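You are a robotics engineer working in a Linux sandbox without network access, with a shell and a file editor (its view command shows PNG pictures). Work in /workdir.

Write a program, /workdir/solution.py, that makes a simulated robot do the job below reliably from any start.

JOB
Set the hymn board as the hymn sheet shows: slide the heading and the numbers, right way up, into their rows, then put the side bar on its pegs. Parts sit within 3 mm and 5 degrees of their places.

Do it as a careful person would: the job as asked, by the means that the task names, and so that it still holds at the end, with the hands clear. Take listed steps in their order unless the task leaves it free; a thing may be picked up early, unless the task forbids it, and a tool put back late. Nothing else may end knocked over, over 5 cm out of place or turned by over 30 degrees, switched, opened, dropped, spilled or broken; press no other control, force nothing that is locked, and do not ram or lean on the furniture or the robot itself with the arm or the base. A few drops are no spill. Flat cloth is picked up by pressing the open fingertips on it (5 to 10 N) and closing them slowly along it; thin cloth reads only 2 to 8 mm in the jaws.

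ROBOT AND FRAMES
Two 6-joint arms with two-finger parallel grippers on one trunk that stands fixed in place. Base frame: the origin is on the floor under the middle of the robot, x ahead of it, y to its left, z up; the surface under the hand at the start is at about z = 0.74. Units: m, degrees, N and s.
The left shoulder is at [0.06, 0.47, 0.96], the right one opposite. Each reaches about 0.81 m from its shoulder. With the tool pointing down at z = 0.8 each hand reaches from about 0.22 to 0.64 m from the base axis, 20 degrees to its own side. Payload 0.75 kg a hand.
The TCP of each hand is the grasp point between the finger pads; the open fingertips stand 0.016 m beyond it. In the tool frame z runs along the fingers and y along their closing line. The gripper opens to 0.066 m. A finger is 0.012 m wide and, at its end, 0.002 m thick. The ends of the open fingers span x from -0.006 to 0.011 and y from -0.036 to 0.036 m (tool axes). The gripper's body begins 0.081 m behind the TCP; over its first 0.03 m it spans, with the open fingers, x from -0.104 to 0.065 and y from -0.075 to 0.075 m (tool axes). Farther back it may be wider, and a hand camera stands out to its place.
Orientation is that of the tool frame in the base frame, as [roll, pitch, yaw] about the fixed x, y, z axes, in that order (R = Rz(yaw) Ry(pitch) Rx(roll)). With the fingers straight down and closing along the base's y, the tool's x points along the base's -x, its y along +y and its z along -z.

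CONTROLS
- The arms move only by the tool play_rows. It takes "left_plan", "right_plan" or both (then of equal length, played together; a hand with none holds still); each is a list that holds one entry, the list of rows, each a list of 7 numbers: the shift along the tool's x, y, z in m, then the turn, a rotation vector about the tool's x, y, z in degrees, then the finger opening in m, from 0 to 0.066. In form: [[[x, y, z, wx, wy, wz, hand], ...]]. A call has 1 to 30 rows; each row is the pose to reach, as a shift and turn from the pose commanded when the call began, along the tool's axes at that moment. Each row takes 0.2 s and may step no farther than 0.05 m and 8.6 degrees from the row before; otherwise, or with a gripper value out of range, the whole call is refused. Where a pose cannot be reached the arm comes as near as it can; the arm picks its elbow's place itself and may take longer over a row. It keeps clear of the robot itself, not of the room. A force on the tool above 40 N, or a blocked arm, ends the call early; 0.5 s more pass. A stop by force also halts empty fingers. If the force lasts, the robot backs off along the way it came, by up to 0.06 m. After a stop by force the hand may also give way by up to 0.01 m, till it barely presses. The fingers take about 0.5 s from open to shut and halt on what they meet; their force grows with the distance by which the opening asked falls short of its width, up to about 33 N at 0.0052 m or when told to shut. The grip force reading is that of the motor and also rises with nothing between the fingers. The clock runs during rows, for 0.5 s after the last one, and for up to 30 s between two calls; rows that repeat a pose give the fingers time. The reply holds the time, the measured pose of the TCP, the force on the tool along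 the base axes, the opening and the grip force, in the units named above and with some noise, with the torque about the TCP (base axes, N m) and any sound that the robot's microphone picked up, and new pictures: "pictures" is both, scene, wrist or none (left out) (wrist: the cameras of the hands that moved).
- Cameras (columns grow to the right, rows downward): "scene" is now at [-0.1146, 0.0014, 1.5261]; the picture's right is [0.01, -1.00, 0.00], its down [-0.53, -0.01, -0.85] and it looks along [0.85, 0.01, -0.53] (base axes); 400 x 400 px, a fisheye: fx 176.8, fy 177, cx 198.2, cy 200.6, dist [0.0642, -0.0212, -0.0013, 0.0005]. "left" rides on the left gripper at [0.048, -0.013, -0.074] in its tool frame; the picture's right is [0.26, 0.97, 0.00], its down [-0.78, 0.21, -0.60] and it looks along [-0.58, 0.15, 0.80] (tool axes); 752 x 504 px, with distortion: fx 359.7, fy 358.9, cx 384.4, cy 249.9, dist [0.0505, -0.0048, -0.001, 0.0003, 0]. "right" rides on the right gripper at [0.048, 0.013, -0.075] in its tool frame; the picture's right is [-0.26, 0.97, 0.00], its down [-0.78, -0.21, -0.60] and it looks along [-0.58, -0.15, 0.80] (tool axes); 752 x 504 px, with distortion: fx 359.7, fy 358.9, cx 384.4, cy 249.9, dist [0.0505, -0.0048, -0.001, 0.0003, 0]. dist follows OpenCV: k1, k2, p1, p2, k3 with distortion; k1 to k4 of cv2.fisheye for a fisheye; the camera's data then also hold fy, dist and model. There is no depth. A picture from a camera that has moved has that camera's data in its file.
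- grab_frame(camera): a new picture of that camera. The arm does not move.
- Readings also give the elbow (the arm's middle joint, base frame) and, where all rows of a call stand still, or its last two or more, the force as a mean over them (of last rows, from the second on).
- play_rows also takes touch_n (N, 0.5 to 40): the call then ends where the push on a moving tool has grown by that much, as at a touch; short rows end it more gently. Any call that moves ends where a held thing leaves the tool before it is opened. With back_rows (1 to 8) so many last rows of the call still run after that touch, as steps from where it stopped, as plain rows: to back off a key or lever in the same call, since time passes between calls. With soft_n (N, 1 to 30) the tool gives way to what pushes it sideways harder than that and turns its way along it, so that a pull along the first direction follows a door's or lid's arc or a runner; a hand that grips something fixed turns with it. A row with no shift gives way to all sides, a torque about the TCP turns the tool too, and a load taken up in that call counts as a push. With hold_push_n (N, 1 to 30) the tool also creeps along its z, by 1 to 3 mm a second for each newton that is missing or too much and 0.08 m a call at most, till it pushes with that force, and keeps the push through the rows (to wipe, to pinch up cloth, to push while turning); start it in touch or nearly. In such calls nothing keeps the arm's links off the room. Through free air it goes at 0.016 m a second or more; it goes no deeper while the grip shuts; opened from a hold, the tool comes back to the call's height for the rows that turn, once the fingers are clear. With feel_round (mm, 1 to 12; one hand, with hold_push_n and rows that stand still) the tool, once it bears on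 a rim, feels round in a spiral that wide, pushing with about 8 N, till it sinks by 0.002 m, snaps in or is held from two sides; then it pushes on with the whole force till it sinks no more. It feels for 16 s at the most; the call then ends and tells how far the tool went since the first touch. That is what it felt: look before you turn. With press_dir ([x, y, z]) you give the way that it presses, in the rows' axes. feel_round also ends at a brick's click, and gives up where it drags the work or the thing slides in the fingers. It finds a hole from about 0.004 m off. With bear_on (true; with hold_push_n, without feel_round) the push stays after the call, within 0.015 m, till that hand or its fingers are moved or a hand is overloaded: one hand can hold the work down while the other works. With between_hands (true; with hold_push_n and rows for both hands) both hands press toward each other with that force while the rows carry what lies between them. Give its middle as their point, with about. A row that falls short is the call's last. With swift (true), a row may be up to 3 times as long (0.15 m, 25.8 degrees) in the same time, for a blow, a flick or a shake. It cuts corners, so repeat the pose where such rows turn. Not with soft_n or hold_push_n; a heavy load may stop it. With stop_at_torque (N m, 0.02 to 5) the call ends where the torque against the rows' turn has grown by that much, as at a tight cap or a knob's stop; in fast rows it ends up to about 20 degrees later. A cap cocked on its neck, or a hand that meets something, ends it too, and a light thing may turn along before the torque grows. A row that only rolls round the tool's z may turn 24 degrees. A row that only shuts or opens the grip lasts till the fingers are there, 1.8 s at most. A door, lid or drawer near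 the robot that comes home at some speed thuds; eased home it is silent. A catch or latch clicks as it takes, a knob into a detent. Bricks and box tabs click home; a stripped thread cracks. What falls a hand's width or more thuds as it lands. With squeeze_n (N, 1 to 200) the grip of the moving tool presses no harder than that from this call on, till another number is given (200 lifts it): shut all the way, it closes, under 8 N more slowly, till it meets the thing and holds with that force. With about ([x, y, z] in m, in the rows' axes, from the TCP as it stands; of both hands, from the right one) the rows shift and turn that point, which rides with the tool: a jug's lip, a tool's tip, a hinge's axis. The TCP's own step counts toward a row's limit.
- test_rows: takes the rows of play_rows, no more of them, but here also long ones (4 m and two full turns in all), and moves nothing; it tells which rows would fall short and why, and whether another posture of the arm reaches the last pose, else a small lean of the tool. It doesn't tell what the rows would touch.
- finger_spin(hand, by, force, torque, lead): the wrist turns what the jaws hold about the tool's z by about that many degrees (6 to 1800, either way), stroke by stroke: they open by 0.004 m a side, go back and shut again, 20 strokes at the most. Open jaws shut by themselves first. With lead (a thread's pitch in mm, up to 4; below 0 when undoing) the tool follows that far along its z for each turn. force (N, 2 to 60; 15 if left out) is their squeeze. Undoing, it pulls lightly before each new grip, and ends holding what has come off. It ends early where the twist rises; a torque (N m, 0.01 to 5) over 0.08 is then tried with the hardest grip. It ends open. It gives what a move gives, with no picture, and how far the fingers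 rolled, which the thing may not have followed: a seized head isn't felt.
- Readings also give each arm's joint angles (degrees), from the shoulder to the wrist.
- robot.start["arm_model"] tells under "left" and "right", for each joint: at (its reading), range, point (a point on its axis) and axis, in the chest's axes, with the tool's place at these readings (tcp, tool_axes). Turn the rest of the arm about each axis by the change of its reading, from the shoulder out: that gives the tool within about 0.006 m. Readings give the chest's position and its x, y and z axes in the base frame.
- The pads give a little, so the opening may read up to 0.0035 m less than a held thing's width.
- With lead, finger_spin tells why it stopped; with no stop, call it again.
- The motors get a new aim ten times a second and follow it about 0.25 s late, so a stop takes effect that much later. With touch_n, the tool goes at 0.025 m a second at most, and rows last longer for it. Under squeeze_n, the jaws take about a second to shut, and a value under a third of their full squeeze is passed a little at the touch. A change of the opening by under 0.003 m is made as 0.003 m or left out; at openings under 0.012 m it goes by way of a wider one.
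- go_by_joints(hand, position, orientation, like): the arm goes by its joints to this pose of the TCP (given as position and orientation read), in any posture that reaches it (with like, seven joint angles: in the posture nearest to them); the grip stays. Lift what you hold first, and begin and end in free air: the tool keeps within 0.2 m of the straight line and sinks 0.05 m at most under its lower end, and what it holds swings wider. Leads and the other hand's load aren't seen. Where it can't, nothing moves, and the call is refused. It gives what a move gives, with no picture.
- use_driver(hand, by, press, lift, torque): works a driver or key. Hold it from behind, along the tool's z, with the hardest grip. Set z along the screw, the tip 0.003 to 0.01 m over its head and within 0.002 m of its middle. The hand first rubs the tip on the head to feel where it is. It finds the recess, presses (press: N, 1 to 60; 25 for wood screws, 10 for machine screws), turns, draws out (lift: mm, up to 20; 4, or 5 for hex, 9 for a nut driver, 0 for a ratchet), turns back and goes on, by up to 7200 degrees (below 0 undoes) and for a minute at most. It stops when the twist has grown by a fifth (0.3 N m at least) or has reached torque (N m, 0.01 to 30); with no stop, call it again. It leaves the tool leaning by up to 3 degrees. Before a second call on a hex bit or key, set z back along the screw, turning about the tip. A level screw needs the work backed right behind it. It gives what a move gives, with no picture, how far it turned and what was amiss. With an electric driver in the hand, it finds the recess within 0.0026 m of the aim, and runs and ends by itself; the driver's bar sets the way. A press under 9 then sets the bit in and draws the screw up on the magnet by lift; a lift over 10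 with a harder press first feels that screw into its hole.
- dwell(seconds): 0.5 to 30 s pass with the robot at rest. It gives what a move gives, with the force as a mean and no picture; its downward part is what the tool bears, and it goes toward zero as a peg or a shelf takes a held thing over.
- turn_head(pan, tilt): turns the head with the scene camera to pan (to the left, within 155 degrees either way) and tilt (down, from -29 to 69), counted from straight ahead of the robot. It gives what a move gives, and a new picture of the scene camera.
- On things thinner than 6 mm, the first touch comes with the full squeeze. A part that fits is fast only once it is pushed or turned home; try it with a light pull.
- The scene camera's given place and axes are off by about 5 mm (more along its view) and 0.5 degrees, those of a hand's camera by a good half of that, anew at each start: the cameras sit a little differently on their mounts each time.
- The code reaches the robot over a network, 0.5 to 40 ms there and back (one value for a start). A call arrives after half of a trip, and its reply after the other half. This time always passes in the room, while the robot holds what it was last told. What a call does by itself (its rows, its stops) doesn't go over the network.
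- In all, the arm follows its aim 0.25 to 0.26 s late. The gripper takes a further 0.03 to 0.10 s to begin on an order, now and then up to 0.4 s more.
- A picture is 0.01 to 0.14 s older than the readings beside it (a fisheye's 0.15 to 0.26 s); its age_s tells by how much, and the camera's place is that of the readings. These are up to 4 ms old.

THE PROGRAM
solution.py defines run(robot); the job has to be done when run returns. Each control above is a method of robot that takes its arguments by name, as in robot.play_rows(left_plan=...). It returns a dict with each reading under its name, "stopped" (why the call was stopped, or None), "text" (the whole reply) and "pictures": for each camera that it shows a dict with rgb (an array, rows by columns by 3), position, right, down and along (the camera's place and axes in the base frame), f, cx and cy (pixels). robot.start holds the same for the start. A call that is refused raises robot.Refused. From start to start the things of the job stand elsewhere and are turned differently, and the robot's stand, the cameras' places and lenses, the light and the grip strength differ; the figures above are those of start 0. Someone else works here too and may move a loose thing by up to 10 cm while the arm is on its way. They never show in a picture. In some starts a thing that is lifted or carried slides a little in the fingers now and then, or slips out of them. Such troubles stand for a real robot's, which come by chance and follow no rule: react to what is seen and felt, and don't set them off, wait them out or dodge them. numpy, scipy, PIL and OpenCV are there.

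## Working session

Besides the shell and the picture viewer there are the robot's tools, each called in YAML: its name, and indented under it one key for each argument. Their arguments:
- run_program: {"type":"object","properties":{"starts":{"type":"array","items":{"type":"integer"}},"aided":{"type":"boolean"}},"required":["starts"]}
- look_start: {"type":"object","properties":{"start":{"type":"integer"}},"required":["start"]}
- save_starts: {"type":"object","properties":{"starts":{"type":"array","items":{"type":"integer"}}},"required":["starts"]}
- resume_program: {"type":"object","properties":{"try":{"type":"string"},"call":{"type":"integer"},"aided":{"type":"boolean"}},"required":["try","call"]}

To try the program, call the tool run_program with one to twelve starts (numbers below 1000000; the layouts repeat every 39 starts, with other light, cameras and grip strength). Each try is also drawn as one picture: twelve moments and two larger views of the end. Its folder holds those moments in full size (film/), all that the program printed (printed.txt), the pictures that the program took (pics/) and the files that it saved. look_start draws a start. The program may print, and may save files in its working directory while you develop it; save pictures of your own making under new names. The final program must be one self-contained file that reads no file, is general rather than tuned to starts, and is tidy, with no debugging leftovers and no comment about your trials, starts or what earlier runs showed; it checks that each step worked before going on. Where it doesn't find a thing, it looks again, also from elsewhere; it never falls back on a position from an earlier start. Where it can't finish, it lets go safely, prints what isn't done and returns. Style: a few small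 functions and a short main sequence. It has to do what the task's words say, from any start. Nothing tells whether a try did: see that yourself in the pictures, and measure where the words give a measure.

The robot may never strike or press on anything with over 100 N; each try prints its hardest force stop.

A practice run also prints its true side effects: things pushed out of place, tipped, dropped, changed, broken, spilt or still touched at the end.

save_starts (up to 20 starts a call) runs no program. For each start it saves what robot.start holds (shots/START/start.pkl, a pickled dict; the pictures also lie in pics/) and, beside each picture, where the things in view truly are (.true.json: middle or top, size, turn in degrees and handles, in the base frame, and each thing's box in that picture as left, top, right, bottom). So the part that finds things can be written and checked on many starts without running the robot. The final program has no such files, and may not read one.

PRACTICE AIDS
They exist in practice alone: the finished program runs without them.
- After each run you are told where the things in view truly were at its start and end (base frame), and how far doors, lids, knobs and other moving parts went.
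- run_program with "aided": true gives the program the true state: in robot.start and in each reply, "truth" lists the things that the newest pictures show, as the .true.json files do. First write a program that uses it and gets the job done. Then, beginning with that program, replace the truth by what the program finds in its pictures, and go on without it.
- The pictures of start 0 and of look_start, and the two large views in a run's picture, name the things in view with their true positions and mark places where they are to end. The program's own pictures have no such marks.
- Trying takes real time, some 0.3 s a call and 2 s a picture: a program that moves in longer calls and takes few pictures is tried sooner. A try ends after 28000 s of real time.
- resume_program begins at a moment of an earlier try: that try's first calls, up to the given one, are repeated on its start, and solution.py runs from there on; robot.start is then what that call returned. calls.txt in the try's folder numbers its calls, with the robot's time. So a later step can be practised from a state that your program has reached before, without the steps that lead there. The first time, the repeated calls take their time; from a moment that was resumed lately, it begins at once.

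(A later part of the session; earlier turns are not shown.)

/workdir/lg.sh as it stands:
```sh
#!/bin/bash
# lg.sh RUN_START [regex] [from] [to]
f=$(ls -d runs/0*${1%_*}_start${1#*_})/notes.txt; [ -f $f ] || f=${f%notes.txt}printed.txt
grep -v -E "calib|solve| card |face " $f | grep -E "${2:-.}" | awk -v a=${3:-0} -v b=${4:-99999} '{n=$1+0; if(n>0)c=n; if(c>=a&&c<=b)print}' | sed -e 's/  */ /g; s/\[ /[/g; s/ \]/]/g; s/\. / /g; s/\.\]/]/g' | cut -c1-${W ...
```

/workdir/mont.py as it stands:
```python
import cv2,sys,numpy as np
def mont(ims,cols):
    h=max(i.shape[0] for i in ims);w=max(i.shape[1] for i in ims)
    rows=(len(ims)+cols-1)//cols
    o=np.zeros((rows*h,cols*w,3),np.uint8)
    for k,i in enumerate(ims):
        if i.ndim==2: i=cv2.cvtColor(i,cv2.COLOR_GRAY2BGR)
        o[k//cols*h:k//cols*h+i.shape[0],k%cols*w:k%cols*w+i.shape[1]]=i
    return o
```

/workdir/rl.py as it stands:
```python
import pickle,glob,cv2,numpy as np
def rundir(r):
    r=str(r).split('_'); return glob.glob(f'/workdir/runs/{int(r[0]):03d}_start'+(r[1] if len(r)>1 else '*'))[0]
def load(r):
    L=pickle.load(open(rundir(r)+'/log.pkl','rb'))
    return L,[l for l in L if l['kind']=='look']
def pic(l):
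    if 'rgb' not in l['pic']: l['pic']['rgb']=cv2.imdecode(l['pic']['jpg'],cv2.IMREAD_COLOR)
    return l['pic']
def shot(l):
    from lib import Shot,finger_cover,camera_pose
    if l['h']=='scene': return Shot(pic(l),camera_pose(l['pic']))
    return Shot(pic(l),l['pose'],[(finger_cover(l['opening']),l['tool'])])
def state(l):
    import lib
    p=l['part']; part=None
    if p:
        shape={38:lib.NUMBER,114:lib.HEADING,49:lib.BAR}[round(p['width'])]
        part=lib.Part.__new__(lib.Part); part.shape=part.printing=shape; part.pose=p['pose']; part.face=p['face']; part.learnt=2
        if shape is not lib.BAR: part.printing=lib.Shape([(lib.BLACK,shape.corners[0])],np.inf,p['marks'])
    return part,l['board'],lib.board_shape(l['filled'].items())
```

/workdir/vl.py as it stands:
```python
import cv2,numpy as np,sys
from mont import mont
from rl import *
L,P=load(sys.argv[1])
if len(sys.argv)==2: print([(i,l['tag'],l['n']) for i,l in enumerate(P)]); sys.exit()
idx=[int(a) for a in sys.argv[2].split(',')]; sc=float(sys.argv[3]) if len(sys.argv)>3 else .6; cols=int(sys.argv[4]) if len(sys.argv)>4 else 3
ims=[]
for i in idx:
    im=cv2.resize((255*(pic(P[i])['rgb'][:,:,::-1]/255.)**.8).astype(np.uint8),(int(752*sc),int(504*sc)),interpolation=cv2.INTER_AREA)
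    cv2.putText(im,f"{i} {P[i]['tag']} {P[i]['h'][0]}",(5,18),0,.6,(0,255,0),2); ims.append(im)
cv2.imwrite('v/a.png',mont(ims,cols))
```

View /workdir/v/a.png

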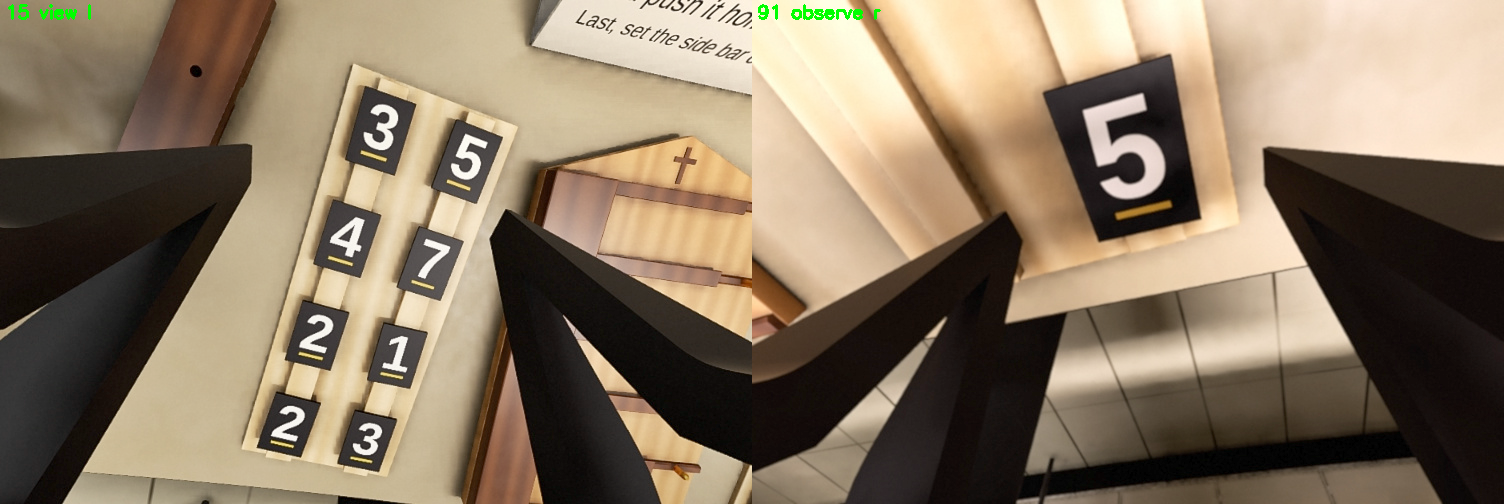

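```bash
cd /workdir && W=150 ./lg.sh 36_104 "shift|find|SET|carry|trying|draw" 0 9999 | cut -c1-150 | head -120
```

```text
52/17 shift [-119.99 1.45 0] 0.93 left [-8 -36.9 22.8 180 -20 90] [363.4 19.1 762.8 180 -20 -0.7]
65/19 find [395.4 8.7 740 0 0 -90.9] 0.86 643 [465.6 10.5 739.2 -0 -0.3 -89.2]
65/19 shift [-61.39 0.17 0.8] 0.33 left [-8 -35.2 23.3 180 -10 90] [365.1 19.1 762.5 180 -10 -0.7]
77/21 find [401.8 12.1 740 0 0 -89.2] 0.85 796 [410.1 7.4 739.3 -0 -0.3 -87.9]
77/21 carry 114.00 2.50 right [0 4 -0] [43.54 0] [104 100.8 11 0 0 0]
116/30 SET 100.80 56.32
116/30 carry 38.00 0.00 right [90 -20 -0] [-0 -6.67] [81 39.8 10.5 0 0 0]
144/37 SET 39.80 44.55
144/37 carry 38.00 0.00 right [90 -20 -0] [-0 -6.67] [81 39.8 10.5 0 0 0]
171/44 SET 39.80 47.32
171/44 carry 38.00 2.86 left [90 -20 -0] [-0 -6.67] [10 9.3 16.5 0 0 0]
189/49 carry 38.00 0.17 right [90 -20 -0] [-0 -6.67] [81 39.8 10.5 0 0 0]
217/56 SET 39.80 56.32
217/56 carry 38.00 2.78 left [90 -26 -0] [-0 -7.64] [81 -21.2 10.5 0 0 0]
248/63 SET -21.20 46.44
248/63 carry 38.00 2.45 left [90 -31 -0] [-0 -8.43] [81 -21.2 10.5 0 0 0]
276/70 SET -21.20 45.37
276/70 carry 38.00 0.00 right [90 -20 -0] [-0 -6.67] [81 -21.2 10.5 0 0 0]
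301/77 SET -21.20 56.41
301/77 shift [96.92 0.17 0.38] 4.08 left [-8 -18.9 25.8 180 -20 90] [494.4 17.6 765.5 180 -20 -0.7]
314/79 find [521.8 16.6 740 0 0 -87.1] 0.72 592 [420.6 5.4 740.5 -0.1 -0.2 -89.2]
317/80 SET -21.20 56.39
317/80 shift [88.07 4.08 0.17] 3.94 left [-8 -18.9 25.8 180 -20 90] [494.4 17.8 765.7 180 -20 -0.7]
330/82 find [525.5 25.5 740 0 0 -88.8] 0.69 562 [425.9 5.7 740.7 -0 -0.3 -88.9]
333/83 SET -21.20 56.74
333/83 shift [83.24 3.83 -0] 3.94 left [-8 -18.9 25.8 180 -20 90] [494.4 17.8 765.8 180 -20 -0.7]
trying again: the left arm was stopped: stopped in row 11 (left hand): the force on the tool passed its limit at 40 N (the readings are from after the
346/85 find [424.9 7 740 0 0 -88.6] 0.74 696 [428.3 4.3 739.4 -0 -0.5 -88.9]
348/86 shift [80.88 5.05 0.58] 3.89 left [-8 -18.9 25.8 180 -20 90] [494.4 17.8 765.3 180 -20 -0.7]
359/88 find [510.9 9.2 740 0 0 -88.7] 0.73 618 [431.5 3.7 740.3 -0 -0.4 -89]
362/89 SET -21.20 57.10
362/89 shift [77.33 6.05 0.05] 3.84 left [-8 -18.9 25.8 180 -20 90] [494.4 17.9 765.8 180 -20 -0.7]
375/91 find [517.1 13.8 740 0 0 -88.8] 0.69 625 [433.2 2.9 740.6 -0.1 -0.3 -89.2]
378/92 SET -21.20 57.14
378/92 shift [75.67 8.27 2.24] 3.75 left [-8 -18.9 25.8 180 -20 90] [494.4 18 763.6 180 -20 -0.7]
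trying again: the left arm was stopped: stopped in row 10 (left hand): the force on the tool passed its limit at 40 N (the readings are from after the
391/94 find [432.6 4.1 740 0 0 -88.8] 0.73 714 [434.4 1.7 739.3 -0 -0.6 -89.1]
393/95 shift [74.78 7.65 0.69] 3.77 left [-8 -18.9 25.8 180 -20 90] [494.4 18 765.1 180 -20 -0.7]
404/97 find [511 10 740 0 0 -88.9] 0.69 597 [439 1.4 740.4 -0 -0.5 -89.2]
416/100 SET -21.20 56.56
416/100 shift [69.61 7.16 0.31] 0.55 left [-8 -78.2 23.3 180 -10 90] [435.1 18.7 763 180 -10 -0.7]
428/102 find [511.2 10.4 740 0 0 -89] 0.72 652 [503 2.3 740.3 0.1 -0.5 -92.6]
428/102 carry 38.00 2.13 left [90 -31 -0] [-0 -8.43] [81 -82.2 10.5 0 0 0]
461/109 SET -82.20 44.64
461/109 carry 38.00 0.00 right [90 -20 -0] [-0 -6.67] [81 -82.2 10.5 0 0 0]
488/116 SET -82.20 44.26
488/116 carry 38.00 2.82 left [90 -12 -0] [-0 -5.32] [10 -112.7 16.5 0 0 0]
507/121 carry 38.00 0.04 right [90 -20 -0] [-0 -6.67] [81 -82.2 10.5 0 0 0]
533/128 SET -82.20 56.47
533/128 shift [20.31 5.65 0.43] 0.13 left [-8 -139.2 23.3 180 -10 90] [389 19.9 762.8 180 -10 -0.7]
547/130 find [527.7 7.4 740 0 0 -92.3] 0.68 433 [519.8 3.3 739.1 0.1 -0.6 -93]
547/130 carry 38.00 2.01 left [90 -31 -0] [-0 -8.43] [81 -143.2 10.5 0 0 0]
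575/137 SET -143.20 45.01
575/137 carry 38.00 0.92 left [90 -20 -0] [-0 -6.67] [81 -143.2 10.5 0 0 0]
609/144 SET -143.20 43.40
609/144 carry 38.00 0.91 left [90 -20 -0] [-0 -6.67] [81 -143.2 10.5 0 0 0]
643/151 SET -143.20 56.31
649/153 find [543 397.6 740 0 0 78] 0.84 283 [550.8 381.6 741.5 0.1 1 75.6]
652/154 find [521.3 5.1 740 0 0 -93.1] 0.69 453 [520.7 4.7 739.3 -0 -0.6 -93.4]
652/154 carry 49.00 5.24 left [-90 4 -0] [0 17.46] [10 -112.7 16.5 0 0 0]
680/160 find [408.8 3.3 752 0 0 -93.4] 0.96 322 [408 2.3 756.7 -0.4 -0.9 -93.6]
683/161 find [521.1 5.6 740 0 0 -93.3] 0.70 410 [520.9 4.6 739.6 0.1 -0.5 -93.4]
686/162 carry 49.00 1.43 right [90 -20 -0] [-0 -21.67] [84.5 -21.2 8 0 0 0]
721/168 find [496 -76.4 752 0 0 -93] 0.92 305 [494.5 -74.8 755.1 0.1 -2.3 87.2]
724/169 find [521.1 5 740 0 0 -93.1] 0.45 184 [520.5 3 742.8 -0.6 -2.3 -94]
726/170 find [521.1 5 740 0 0 -93.1] 0.62 256 [518 2.6 746.1 -1.8 0.3 -92.8]
729/171 carry 49.00 1.25 right [90 -20 -0] [-0 -21.67] [84.5 -21.2 8 0 0 0]
trying again: the board is not where it was
747/175 find [496.2 -76.5 752 0 0 -93] 0.92 321 [498.2 -74 763.1 0.1 22.1 86.9]
750/176 find [519 4.2 740 0 0 -93.1] 0.45 187 [519.6 3.3 743.6 -1.4 -0 -93.2]
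752/177 find [519 4.2 740 0 0 -93.1] 0.60 243 [517.7 2.8 746.1 -1.9 0.4 -93]
755/178 carry 49.00 2.46 right [90 -26 -0] [-0 -22.64] [84.5 -21.2 8 0 0 0]
794/184 find [496.7 -75.8 752 0 0 -93.2] 0.83 275 [496.1 -73.2 755.2 -1.1 3.7 -93]
797/185 find [521 6.3 740 0 0 -93.3] 0.43 181 [519.8 3.7 743.5 -1.4 0.1 -93.2]
799/186 find [521 6.3 740 0 0 -93.3] 0.62 254 [517.9 2.9 746 -1.8 0.3 -93]
802/187 carry 49.00 1.29 right [90 -20 -0] [-0 -21.67] [84.5 -21.2 8 0 0 0]
trying again: the board is not where it was
820/191 find [496.9 -75.8 752 0 0 -93.3] 0.92 306 [498.4 -75.1 763.6 -0.1 0.6 85.7]
823/192 find [520.8 6.3 740 0 0 -93.3] 0.47 236 [521.1 4.1 739.6 -0.4 -0.5 -93.6]
825/193 find [520.8 6.3 740 0 0 -93.3] 0.57 283 [521.3 3.6 738.9 -0.3 -0.3 -93.5]
828/194 carry 49.00 1.25 right [90 -20 -0] [-0 -21.67] [84.5 -21.2 8 0 0 0]
854/200 find [495 -76 752 0 0 -93.3] 0.91 310 [494.3 -75.1 754.4 0.1 0.7 -93.1]
857/201 find [520.2 4.9 740 0 0 -93.3] 0.55 233 [518.3 2.7 745.3 -1.8 0.5 -93.1]
860/202 SET bar [82.7 -21.3 10 0.2 0.1 0]
```

```bash
cd /workdir && W=170 ./lg.sh 36_104 . 705 745; echo; W=170 ./lg.sh 36_104 "part|board" 785 815; echo; W=150 ./lg.sh 36_106 "shift|find|SET|carry|trying|draw|miss" 540 9999
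```

```text
711/165 aim True [-0.2 0.3 1.1 -0 -0.2 -0.1]
712/165 down [-0.9 1.1 3.4 0.2 0.2 -0.1] [-0.5 -1 5.1]
713/165 down [-5.5 0.9 4.7 0.3 0.7 0] [9.4 11.8 -4.3]
714/165 down [-1.7 1 4.5 0.3 0.4 0.2] [-6.8 -8.2 4.4]
715/166 board 0.55 36 [522.8 4.9 740.4 -0.4 0.1 -93.1] [-0 2.11 1.4 -0.2 -0.04 -0.15]
715/166 part 0.91 0.91 128 [82.9 -20.6 12.9 0.2 0.8 0] [0.07 -0.34 0.43 -0.12 0.39 -0.19] [0.02 0.07 0.03 -0 -0.13 0]
715/166 miss [1.67 0.63 5.23]
719/167 board 0.50 92 [521.1 5 741.6 -0.3 0.3 -93.1] [-0 0.39 2.52 -0.06 0.16 -0.07]
719/167 part 0.99 0.99 221 [82.6 -20.8 10.9 0.4 0.4 0.1] [-0.21 -0.21 -2.05 0.16 -0.4 0.09] [-0 0 -0.01 -0.01 -0 0]
721/168 find [496 -76.4 752 0 0 -93] 0.92 305 [494.5 -74.8 755.1 0.1 -2.3 87.2]
724/169 find [521.1 5 740 0 0 -93.1] 0.45 184 [520.5 3 742.8 -0.6 -2.3 -94]
726/170 find [521.1 5 740 0 0 -93.1] 0.62 256 [518 2.6 746.1 -1.8 0.3 -92.8]
729/171 board 0.52 132 [519 4.2 746.2 -1.4 0.1 -93.1] [-1.67 0.92 0.06 0.42 -0.16 -0.29]
729/171 part 1.00 1.00 231 [82.9 -19.1 4 1.3 0.8 0.1] [4.68 0.69 -4.61 -0.46 -1.18 0.01] [0.07 0.05 0.05 -0.01 -0.34 0]
729/171 carry 49.00 1.25 right [90 -20 -0] [-0 -21.67] [84.5 -21.2 8 0 0 0]
731/172 board 0.44 110 [526 6.1 745.1 -0.6 0 -92.7] [-2.26 6.91 -0.96 0.76 -0.15 0.43]
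731/172 part 0.99 0.98 218 [81.8 -18.6 5.7 1.4 0.8 0.2] [-1.12 0.56 1.69 0.17 0.01 0.1] [-0.01 -0.01 -0.01 -0.01 0.03 0]
734/172 at True [-1.5 0.5 -0.3 0.1 -0.3 -0.3]
735/172 shut 48.50 [-1.1 1 -0.4 0.2 -0.3 -0.3]
737/173 board 0.46 52 [519.4 10.9 747.5 -1.2 0.3 -93.2] [-6.7 -0.03 1.27 0.23 0.19 -0.03]
737/173 part 0.92 0.94 130 [81 -20 38.1 0.6 -0.9 -0.2] [-0.84 0.44 -0.1 -0.49 -1.5 -0.25] [-0.11 -0.09 -0.15 -0.01 0.61 0]
739/174 board 0.45 89 [518.6 7.8 748.8 -0.7 -0 -92.8] [-3.57 -0.73 2.64 0.66 -0.2 0.37]
trying again: the board is not where it was
742/174 trouble

788/182 board 0.50 36 [521.9 6.2 739.8 -0.5 0.5 -93.1] [-0 0.87 1.04 -0.27 -0.14 0.2]
788/182 part 0.94 0.94 120 [83.6 -19.7 14.2 0.3 -0.3 0.1] [0.09 -0.36 0.56 -0.14 -0.1 -0.15] [0.02 0.02 0.03 0 -0.13 0]
792/183 board 0.40 63 [521.7 6.2 739.5 -0.6 0.4 -93.1] [-0 0.72 0.78 -0.33 -0.24 0.16]
792/183 part 0.97 0.98 193 [83.2 -19.6 14.3 0.2 -0.4 0.1] [-0.4 0.14 0.02 -0.01 -0.13 -0.01] [0.01 0.01 0.01 -0 -0.08 0]
802/187 board 0.47 105 [520.8 6.3 746.9 -2.3 -0 -93.3] [-3.5 2.65 0.94 -0.54 -0.3 -0.35]
802/187 part 1.00 1.00 228 [82.5 -19.7 4.6 2.4 2.3 0.2] [5.64 -1.63 -3.99 1.67 -1.13 0.12] [0.14 0.06 0.09 0 -0.69 0]
804/188 board 0.41 77 [521.2 6.4 745.6 -2.5 0.3 -93.2] [-0.13 0.43 -1.34 -0.12 0.37 0.1]
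804/188 part 0.99 0.99 209 [83.4 -19.3 4.7 2.4 0.2 0] [0.84 0.42 0.17 0.06 -2.06 -0.08] [-0.17 -0.13 -0.21 -0.01 0.78 0]
810/189 board 0.43 40 [520.2 9.1 747.8 -2.3 0 -93.3] [-2.77 -0.82 0.87 0.02 0.07 -0.05]
810/189 part 0.94 0.95 132 [84.3 -21 34.3 1.6 -0.4 -0.2] [0.17 -0.19 -0.97 -0.7 -0.28 0.04] [0.03 0.04 0.04 -0 -0.2 -0]
812/190 board 0.39 79 [526 8.7 745.3 -1.6 -0.1 -92.3] [-2.68 5.14 -1.43 0.7 -0.04 0.95]
trying again: the board is not where it was

543/128 find [539.9 382.9 740 0 0 78] 0.92 309 [534.4 403.9 740.2 0 1 79.1]
545/129 find [520.8 71.4 740 0 0 -86.1] 0.74 705 [521.3 70.8 740.4 -0.1 -0.7 -86.4]
545/129 carry 49.00 5.65 left [-90 4 -0] [0 17.46] [35 -112.7 16.5 0 0 0]
560/133 miss [1.67 0.19 1.06]
567/135 find [410.1 33 752 0 0 -86.8] 0.93 306 [409.9 32.1 758.5 0.1 -0 -87]
569/136 find [521.7 72.4 740 0 0 -86.4] 0.78 585 [521.6 70.9 740.5 -0.1 -0.7 -86.3]
571/137 carry 49.00 2.08 right [90 -20 -0] [-0 -21.67] [84.5 -21.2 8 0 0 0]
trying again: the board is not where it was
590/141 find [410.7 31.4 752 0 0 -86.7] 0.92 305 [410.7 30.7 758.7 0.1 -0.1 -87.1]
592/142 find [521.8 68.9 740 0 0 -86.4] 0.78 584 [521.7 70.6 740.3 -0.1 -0.7 -86.4]
594/143 carry 49.00 2.15 right [90 -20 -0] [-0 -21.67] [84.5 -21.2 8 0 0 0]
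trying again: the board is not where it was
614/147 find [411.2 30 752 0 0 -86.9] 0.93 311 [410.9 30.3 758.3 0 -0.1 -87]
616/148 find [520.9 78.8 740 0 0 -86.4] 0.78 576 [521.8 70.8 740.3 -0.2 -0.7 -86.3]
618/149 carry 49.00 2.15 right [90 -20 -0] [-0 -21.67] [84.5 -21.2 8 0 0 0]
636/153 miss [2.12 4.81 8.36]
649/155 miss [8.19 2.12 16.02]
659/157 miss [3.06 1.12 15.66]
697/160 miss [4.82 0.12 16.07]
717/162 miss [10.76 3.8 16.11]
726/164 miss [12.26 3.89 15.92]
trying again: the part does not go in
737/165 find [411.3 29.8 752 0 0 -86.9] 0.95 314 [411 31.2 758.6 0.1 0.2 -87.9]
739/166 find [521.7 71.3 740 0 0 -86.1] 0.78 572 [521.7 70.1 740.4 -0.2 -0.6 -86.3]
741/167 carry 49.00 2.17 right [90 -20 -0] [-0 -21.67] [84.5 -21.2 8 0 0 0]
trying again: the board is not where it was
760/171 find [411.8 30.2 752 0 0 -87.7] 0.96 320 [411 29.1 758.5 0.1 0.1 -87.7]
762/172 find [521.1 71.6 740 0 0 -86.2] 0.78 580 [521.8 69.9 740.5 -0.1 -0.7 -86.4]
764/173 carry 49.00 2.16 right [90 -20 -0] [-0 -21.67] [84.5 -21.2 8 0 0 0]
trying again: the right arm was stopped: stopped in row 4 (right hand): the held thing left the tool; the commanded pose is now the measured one
782/175 find [411.9 28.9 752 0 0 -87.3] 0.98 327 [410 28.6 758.5 0.1 -0.1 -87.8]
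784/176 find [521.1 71.6 740 0 0 -86] 0.77 572 [521.5 70.7 740.3 -0.1 -0.6 -86.6]
786/177 carry 49.00 2.11 right [90 -20 -0] [-0 -21.67] [84.5 -21.2 8 0 0 0]
834/182 miss [9.2 2.98 14.52]
844/184 miss [3.84 1.21 15.69]
877/187 miss [4.92 0.5 15.77]
891/189 miss [4.64 2.34 15.9]
912/191 miss [9.63 0.92 10.56]
trying again: the part does not go in
923/192 find [410.9 27.6 752 0 0 -87.6] 0.97 321 [409.7 28.6 758.5 0.2 -0 -87.4]
925/193 find [526.2 66.2 740 0 0 -86.3] 0.78 594 [522 69.6 740.2 -0.1 -0.7 -86.4]
927/194 carry 49.00 2.11 right [90 -20 -0] [-0 -21.67] [84.5 -21.2 8 0 0 0]
trying again: the board is not where it was
947/198 find [410.4 27.9 752 0 0 -87.3] 0.95 317 [410.7 27.8 758.5 0.1 0.1 -87.3]
949/199 find [521.6 71.2 740 0 0 -86.2] 0.77 576 [522 69.8 740.4 -0.1 -0.7 -86.4]
951/200 carry 49.00 2.07 right [90 -20 -0] [-0 -21.67] [84.5 -21.2 8 0 0 0]
975/204 miss [1.11 0.4 4.1]
981/206 find [507.5 -12.9 752 0 0 -86.1] 0.85 280 [506.9 -9.8 753.9 -0.2 10.8 -86]
984/207 find [521.5 71.5 740 0 0 -86.1] 0.49 322 [521.3 73.8 741.6 -0 -1.9 -86.6]
986/208 find [521.5 71.5 740 0 0 -86.1] 0.52 388 [522.5 74.5 743.1 -0.8 -3 -86.5]
989/209 carry 49.00 2.36 right [90 -20 -0] [-0 -21.67] [84.5 -21.2 8 0 0 0]
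trying again: the right arm was stopped: stopped in row 4 (right hand): the held thing left the tool; the commanded pose is now the measured one
1003/211 find [506.9 -12.1 752 0 0 -86.1] 0.89 302 [505.9 -13.7 755.4 -0.7 -0.6 -86.2]
1006/212 find [522.5 74.5 740 0 0 -86.5] 0.50 347 [520.9 74.1 741.9 -0 -2 -86.6]
1009/213 carry 49.00 2.37 right [90 -20 -0] [-0 -21.67] [84.5 -21.2 8 0 0 0]
trying again: the right arm was stopped: stopped in row 4 (right hand): the held thing left the tool; the commanded pose is now the measured one
1033/215 find [505 -13 752 0 0 -86.2] 0.91 308 [504.1 -14.4 753.7 -0.1 -1.6 -86.5]
1036/216 find [520.9 74.1 740 0 0 -86.6] 0.44 303 [519.6 73.4 742.7 0.6 -1.4 -86.8]
1038/217 find [520.9 74.1 740 0 0 -86.6] 0.52 391 [520.4 74.4 743.8 0.2 -2.4 -86.7]
1041/218 carry 49.00 2.37 right [90 -20 -0] [-0 -21.67] [84.5 -21.2 8 0 0 0]
1059/222 miss [0.9 0.64 9.98]
1074/224 miss [1.28 1.65 0.75]
1080/226 find [504 -16.3 752 0 0 -86.8] 0.95 322 [504 -15.8 752.8 -0.2 -1.6 -86.6]
1083/227 find [522.2 67.6 740 0 0 -86.8] 0.59 357 [519.9 66.4 740 -0.2 -0.6 -86.9]
1086/228 SET bar [82.9 -20.8 9.1 0.2 0.5 0]
```

```bash
cd /workdir && python3 vl.py 36_104 167,168,169,170,171,174 0.8 3
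```

```text
(no output)
```

View /workdir/v/a.png

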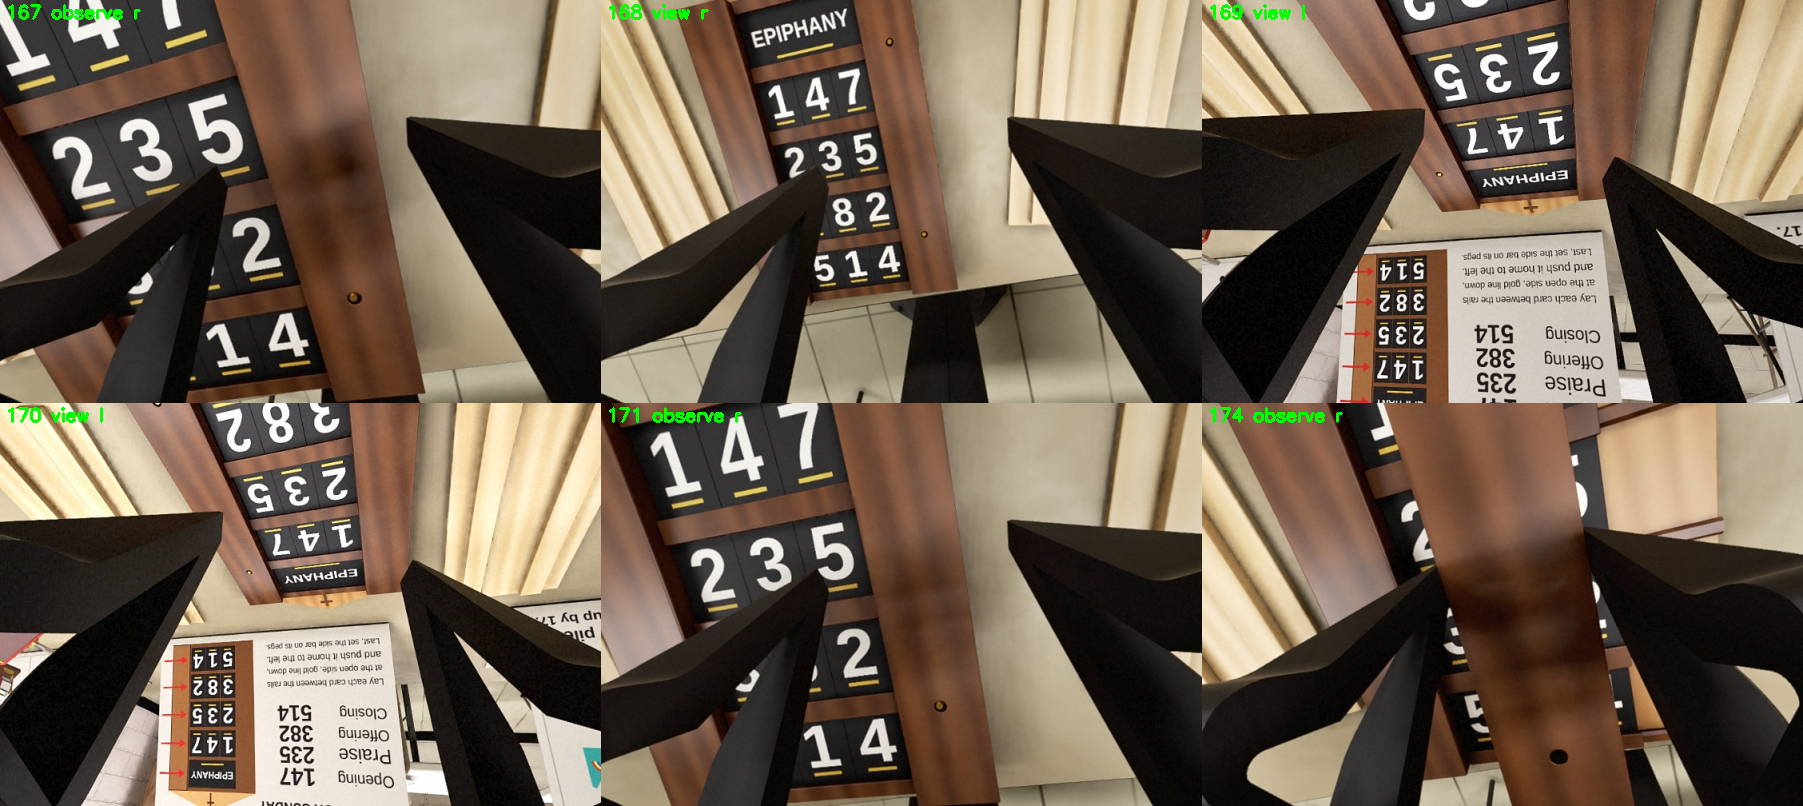

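```bash
cd /workdir && W=150 ./lg.sh 36_106 "board|part|miss|aim|trying" 570 730; python3 vl.py 36_106 139,140,152,153,154,155 0.8 3
```

```text
571/137 board 0.75 134 [520.6 73 739.9 -0 -0.8 -86.2] [-2.2 -0.84 -0.55 0.1 -0.1 0.16]
571/137 part 0.94 0.96 216 [32.3 -112.4 19 0.1 2.1 -0.7] [0.48 1.59 1.59 -0.1 1.44 -0.06] [0.31 -0.24 -0.45 -0.02 -1.3 -0.01]
574/138 board 0.58 118 [521.6 68.7 742.8 0.3 -0.2 -86.4] [4.39 0.74 2.9 0.35 0.61 -0.24]
574/138 part 0.96 0.97 225 [30.3 -113 16.4 -0.2 0.4 -0.3] [-1.89 -0.61 -2.71 -0.32 -1.69 0.38] [0.01 0.02 0.07 0.02 -0.05 -0]
579/139 board 0.57 73 [521.8 68.9 743 0.5 -0.1 -86.4] [-0.2 0.15 0.12 0.16 0.04 0.02]
579/139 part 0.92 0.94 136 [32.9 -113.4 47.4 -0.8 -0.1 -0.2] [0.76 0.86 -0.25 0.13 -0.14 0.03] [-0.03 -0.04 -0.03 0.01 0.17 0]
581/140 board 0.37 62 [527.2 69.6 742.9 0.1 -0.1 -87.1] [-0.38 5.47 -0.12 -0.41 0.03 -0.68]
trying again: the board is not where it was
594/143 board 0.69 125 [520.6 73 739.8 -0.1 -0.8 -86.1] [-2.4 -0.91 -0.43 0.04 -0.12 0.22]
594/143 part 0.95 0.96 218 [34.1 -112.4 18.2 0.1 0 -0.9] [1.08 0.92 0.53 -0.13 -0.57 -0.2] [-0.17 0.12 0.22 0.01 0.78 0]
597/144 board 0.54 96 [520.9 72.2 740.2 0 -0.5 -86] [0.81 0.22 0.34 0.13 0.25 0.11]
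597/144 part 0.90 0.91 211 [34.7 -112.3 18.1 0.1 0.8 -0.9] [0.53 0.05 -0.1 0.05 0.75 0.05] [0.01 0.01 0.04 0.01 -0.01 -0]
603/145 board 0.60 80 [520.9 78.8 742.4 -0 -0.3 -86.4] [-6.57 0.48 2.3 -0.09 0.2 -0.35]
603/145 part 0.94 0.95 138 [43.2 -113.6 46.9 -0 -0.4 -0.5] [0.5 -0.05 -0.1 -0.09 -0.79 -0.02] [-0.01 -0.01 -0.01 0 0.07 -0]
605/146 board 0.44 76 [526.8 72.3 743.8 -0 -0.5 -86.3] [6.83 5.49 1.37 0.01 -0.15 0.09]
trying again: the board is not where it was
618/149 board 0.70 126 [520.5 73.1 739.8 -0.1 -0.8 -86.2] [-2.47 -1.14 -0.48 0.06 -0.11 0.17]
618/149 part 0.95 0.96 218 [34.5 -112.3 18.3 0.1 0 -0.9] [1.02 1.05 0.98 -0.07 -0.52 -0.14] [-0.14 0.1 0.18 0.02 0.63 0]
621/150 board 0.57 105 [520.8 72.3 740 -0 -0.5 -86] [0.91 0.26 0.23 0.09 0.28 0.11]
621/150 part 0.93 0.94 220 [35 -112.2 18.2 0.2 0.7 -0.8] [0.46 0.1 -0.08 0.04 0.67 0.05] [-0 0 0.01 0 0.02 -0]
629/151 board 0.58 78 [521 79 742.5 0.2 -0.4 -86.4] [-6.67 0.67 2.57 0.17 0.1 -0.35]
629/151 part 0.93 0.95 139 [44.6 -112.6 48.2 -0.2 -0.6 -0.5] [1.06 -0.04 -0.09 -0.18 -0.8 0.09] [-0.13 -0.11 -0.18 -0.02 0.66 0]
631/152 board 0.45 73 [516 70.5 743.3 -0.8 0 -86] [8.17 -5.47 0.76 -0.94 0.39 0.35]
631/152 part 0.92 0.92 134 [30.2 -31.8 60.1 1.3 0.7 -0.5] [-0.28 -0.21 0.28 -0.12 0.55 -0.01] [-0.03 -0.03 -0.03 0 0.17 -0]
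632/152 aim True [-0.1 0.1 1 -0.1 0.1 0.1]
636/153 board 0.53 39 [522.3 70.9 741.2 -0.3 0.2 -86.1] [0 6.29 -2.08 0.43 0.18 -0.09]
636/153 part 0.97 0.97 140 [82.6 -16.4 15.1 0.8 1 -0.1] [-0.14 -0.34 0.57 -0.1 0.46 -0.12] [-0.02 -0.02 -0.03 0 0.13 -0]
636/153 miss [2.12 4.81 8.36]
639/154 board 0.65 149 [523.2 63.3 739.6 -0.1 -0.1 -86.8] [7.69 6.72 -3.65 0.63 -0.12 -0.76]
639/154 part 0.78 0.82 126 [21.4 -37.1 85.9 2.7 1.4 0.2] [1.68 0.48 3.87 2.08 -0.02 -0.81] [0.09 0.05 0.11 0 -0.49 0]
645/154 aim True [0.1 -0.4 -0.2 0.2 -0.1 0.1]
649/155 board 0.36 32 [521.3 63.2 739.6 -0.3 -0 -87.2] [0 -1.89 -0.01 -0.18 0.08 -0.36]
649/155 part 0.96 0.96 142 [77.1 -19.1 23.7 0.2 1 0.5] [-1.09 -0.86 -2.84 -1.22 -0.36 0.73] [-0.02 -0.01 -0.03 -0.01 0.06 0]
649/155 miss [8.19 2.12 16.02]
652/156 board 0.63 107 [524.5 65 739.6 -0.1 -0 -86.9] [-1.63 1.41 0.06 0.06 0.09 -0.11]
652/156 part 0.95 0.98 145 [29.4 -36.4 66.6 -0 1.5 0.3] [-0.25 -0.52 -0.15 -0.44 0.9 0.06] [0.09 0.1 0.11 0.01 -0.47 -0]
655/156 aim True [-0.1 0.2 0.4 0 -0.1 -0.1]
659/157 board 0.37 30 [521.8 64.8 739.7 -0.3 0 -87.2] [0 -2.77 0.06 -0.19 0.06 -0.25]
659/157 part 0.97 0.99 144 [82.9 -20.1 23.5 0.1 0.9 -0.9] [0.34 -0.12 0.12 -0.57 0.13 -0.07] [0.09 0.13 0.12 0.02 -0.49 -0]
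659/157 miss [3.06 1.12 15.66]
662/158 board 0.66 114 [526.6 63.1 739.7 -0.1 0.1 -87.1] [2.04 1.91 0.1 0.01 0.09 -0.14]
662/158 part 0.89 0.89 128 [27.5 -35 78 0.6 0.6 0.1] [0.14 -0.28 0.11 -0.55 -0.69 -0.08] [0.04 0.04 0.04 -0 -0.21 0]
683/158 aim False [-0.9 1 0.4 0.4 0 -0.1]
685/159 board 0.64 107 [526.3 62.5 739.7 -0.1 0.1 -87.1] [0.56 -0.25 0.01 -0.01 0.05 -0.06]
685/159 part 0.98 0.98 141 [26.8 -31.9 69 0.7 0.8 0.2] [-0.07 -0.04 0.19 -0.08 0.04 0.1] [0 0 0 0 -0.01 0]
693/159 aim True [0.2 0 0.1 0.2 0.1 0.1]
697/160 board 0.39 39 [522 63.6 739.9 -0.2 0.1 -87.1] [-1.32 -4.24 0.19 -0.14 0.01 0]
697/160 part 0.94 0.94 134 [80.8 -21.1 23.9 0.1 0.6 -0.7] [0.29 -0.45 0.08 -1 -0.52 -0.09] [-0.1 -0.05 -0.14 -0.02 0.48 0]
697/160 miss [4.82 0.12 16.07]
700/161 board 0.65 106 [523.7 74.6 739.3 0.1 0.2 -86.8] [-12.19 -2.04 -0.48 0.15 0.06 0.36]
700/161 part 0.96 0.97 139 [36.3 -31.4 65.2 -0.1 1.7 -0.3] [0.16 -0.49 -0.87 -0.57 1.08 -0.05] [0.1 0.08 0.13 0.02 -0.54 -0]
713/161 aim True [0.3 -0.4 -1.2 0 0.3 -0.1]
717/162 board 0.56 73 [521.3 71.2 739.8 -0.2 0.3 -86.1] [3.18 -2.6 0.5 -0.3 0.1 0.64]
717/162 part 0.93 0.95 133 [76.9 -17.5 23.6 0.3 0.5 -2] [0.44 -0.67 0.02 -0.93 -0.54 -0.33] [-0.01 -0.05 -0.02 0 0.01 0]
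717/162 miss [10.76 3.8 16.11]
720/163 board 0.65 103 [524.2 76.2 739.8 -0.1 0.2 -86.5] [-4.73 3.26 0.01 0.17 -0.11 -0.43]
720/163 part 0.97 0.97 134 [33.7 -35.8 59.6 -0.1 0.3 0.6] [0.06 -0.02 -0.09 -0.28 -0.06 -0.02] [0.04 0.03 0.04 0 -0.2 -0]
722/163 aim True [0.2 -0.3 -1.3 0 0.1 0]
726/164 board 0.55 71 [521.7 71.3 739.8 -0.2 0.2 -86.1] [4.72 -2.75 0.04 -0.12 0.03 0.41]
726/164 part 0.96 0.95 131 [74.1 -17.3 23.6 0.2 0.3 -1.1] [0.49 -0.12 0.14 -0.76 -0.51 -0.08] [0.04 0.01 0.05 -0.01 -0.23 0]
726/164 miss [12.26 3.89 15.92]
trying again: the part does not go in
```

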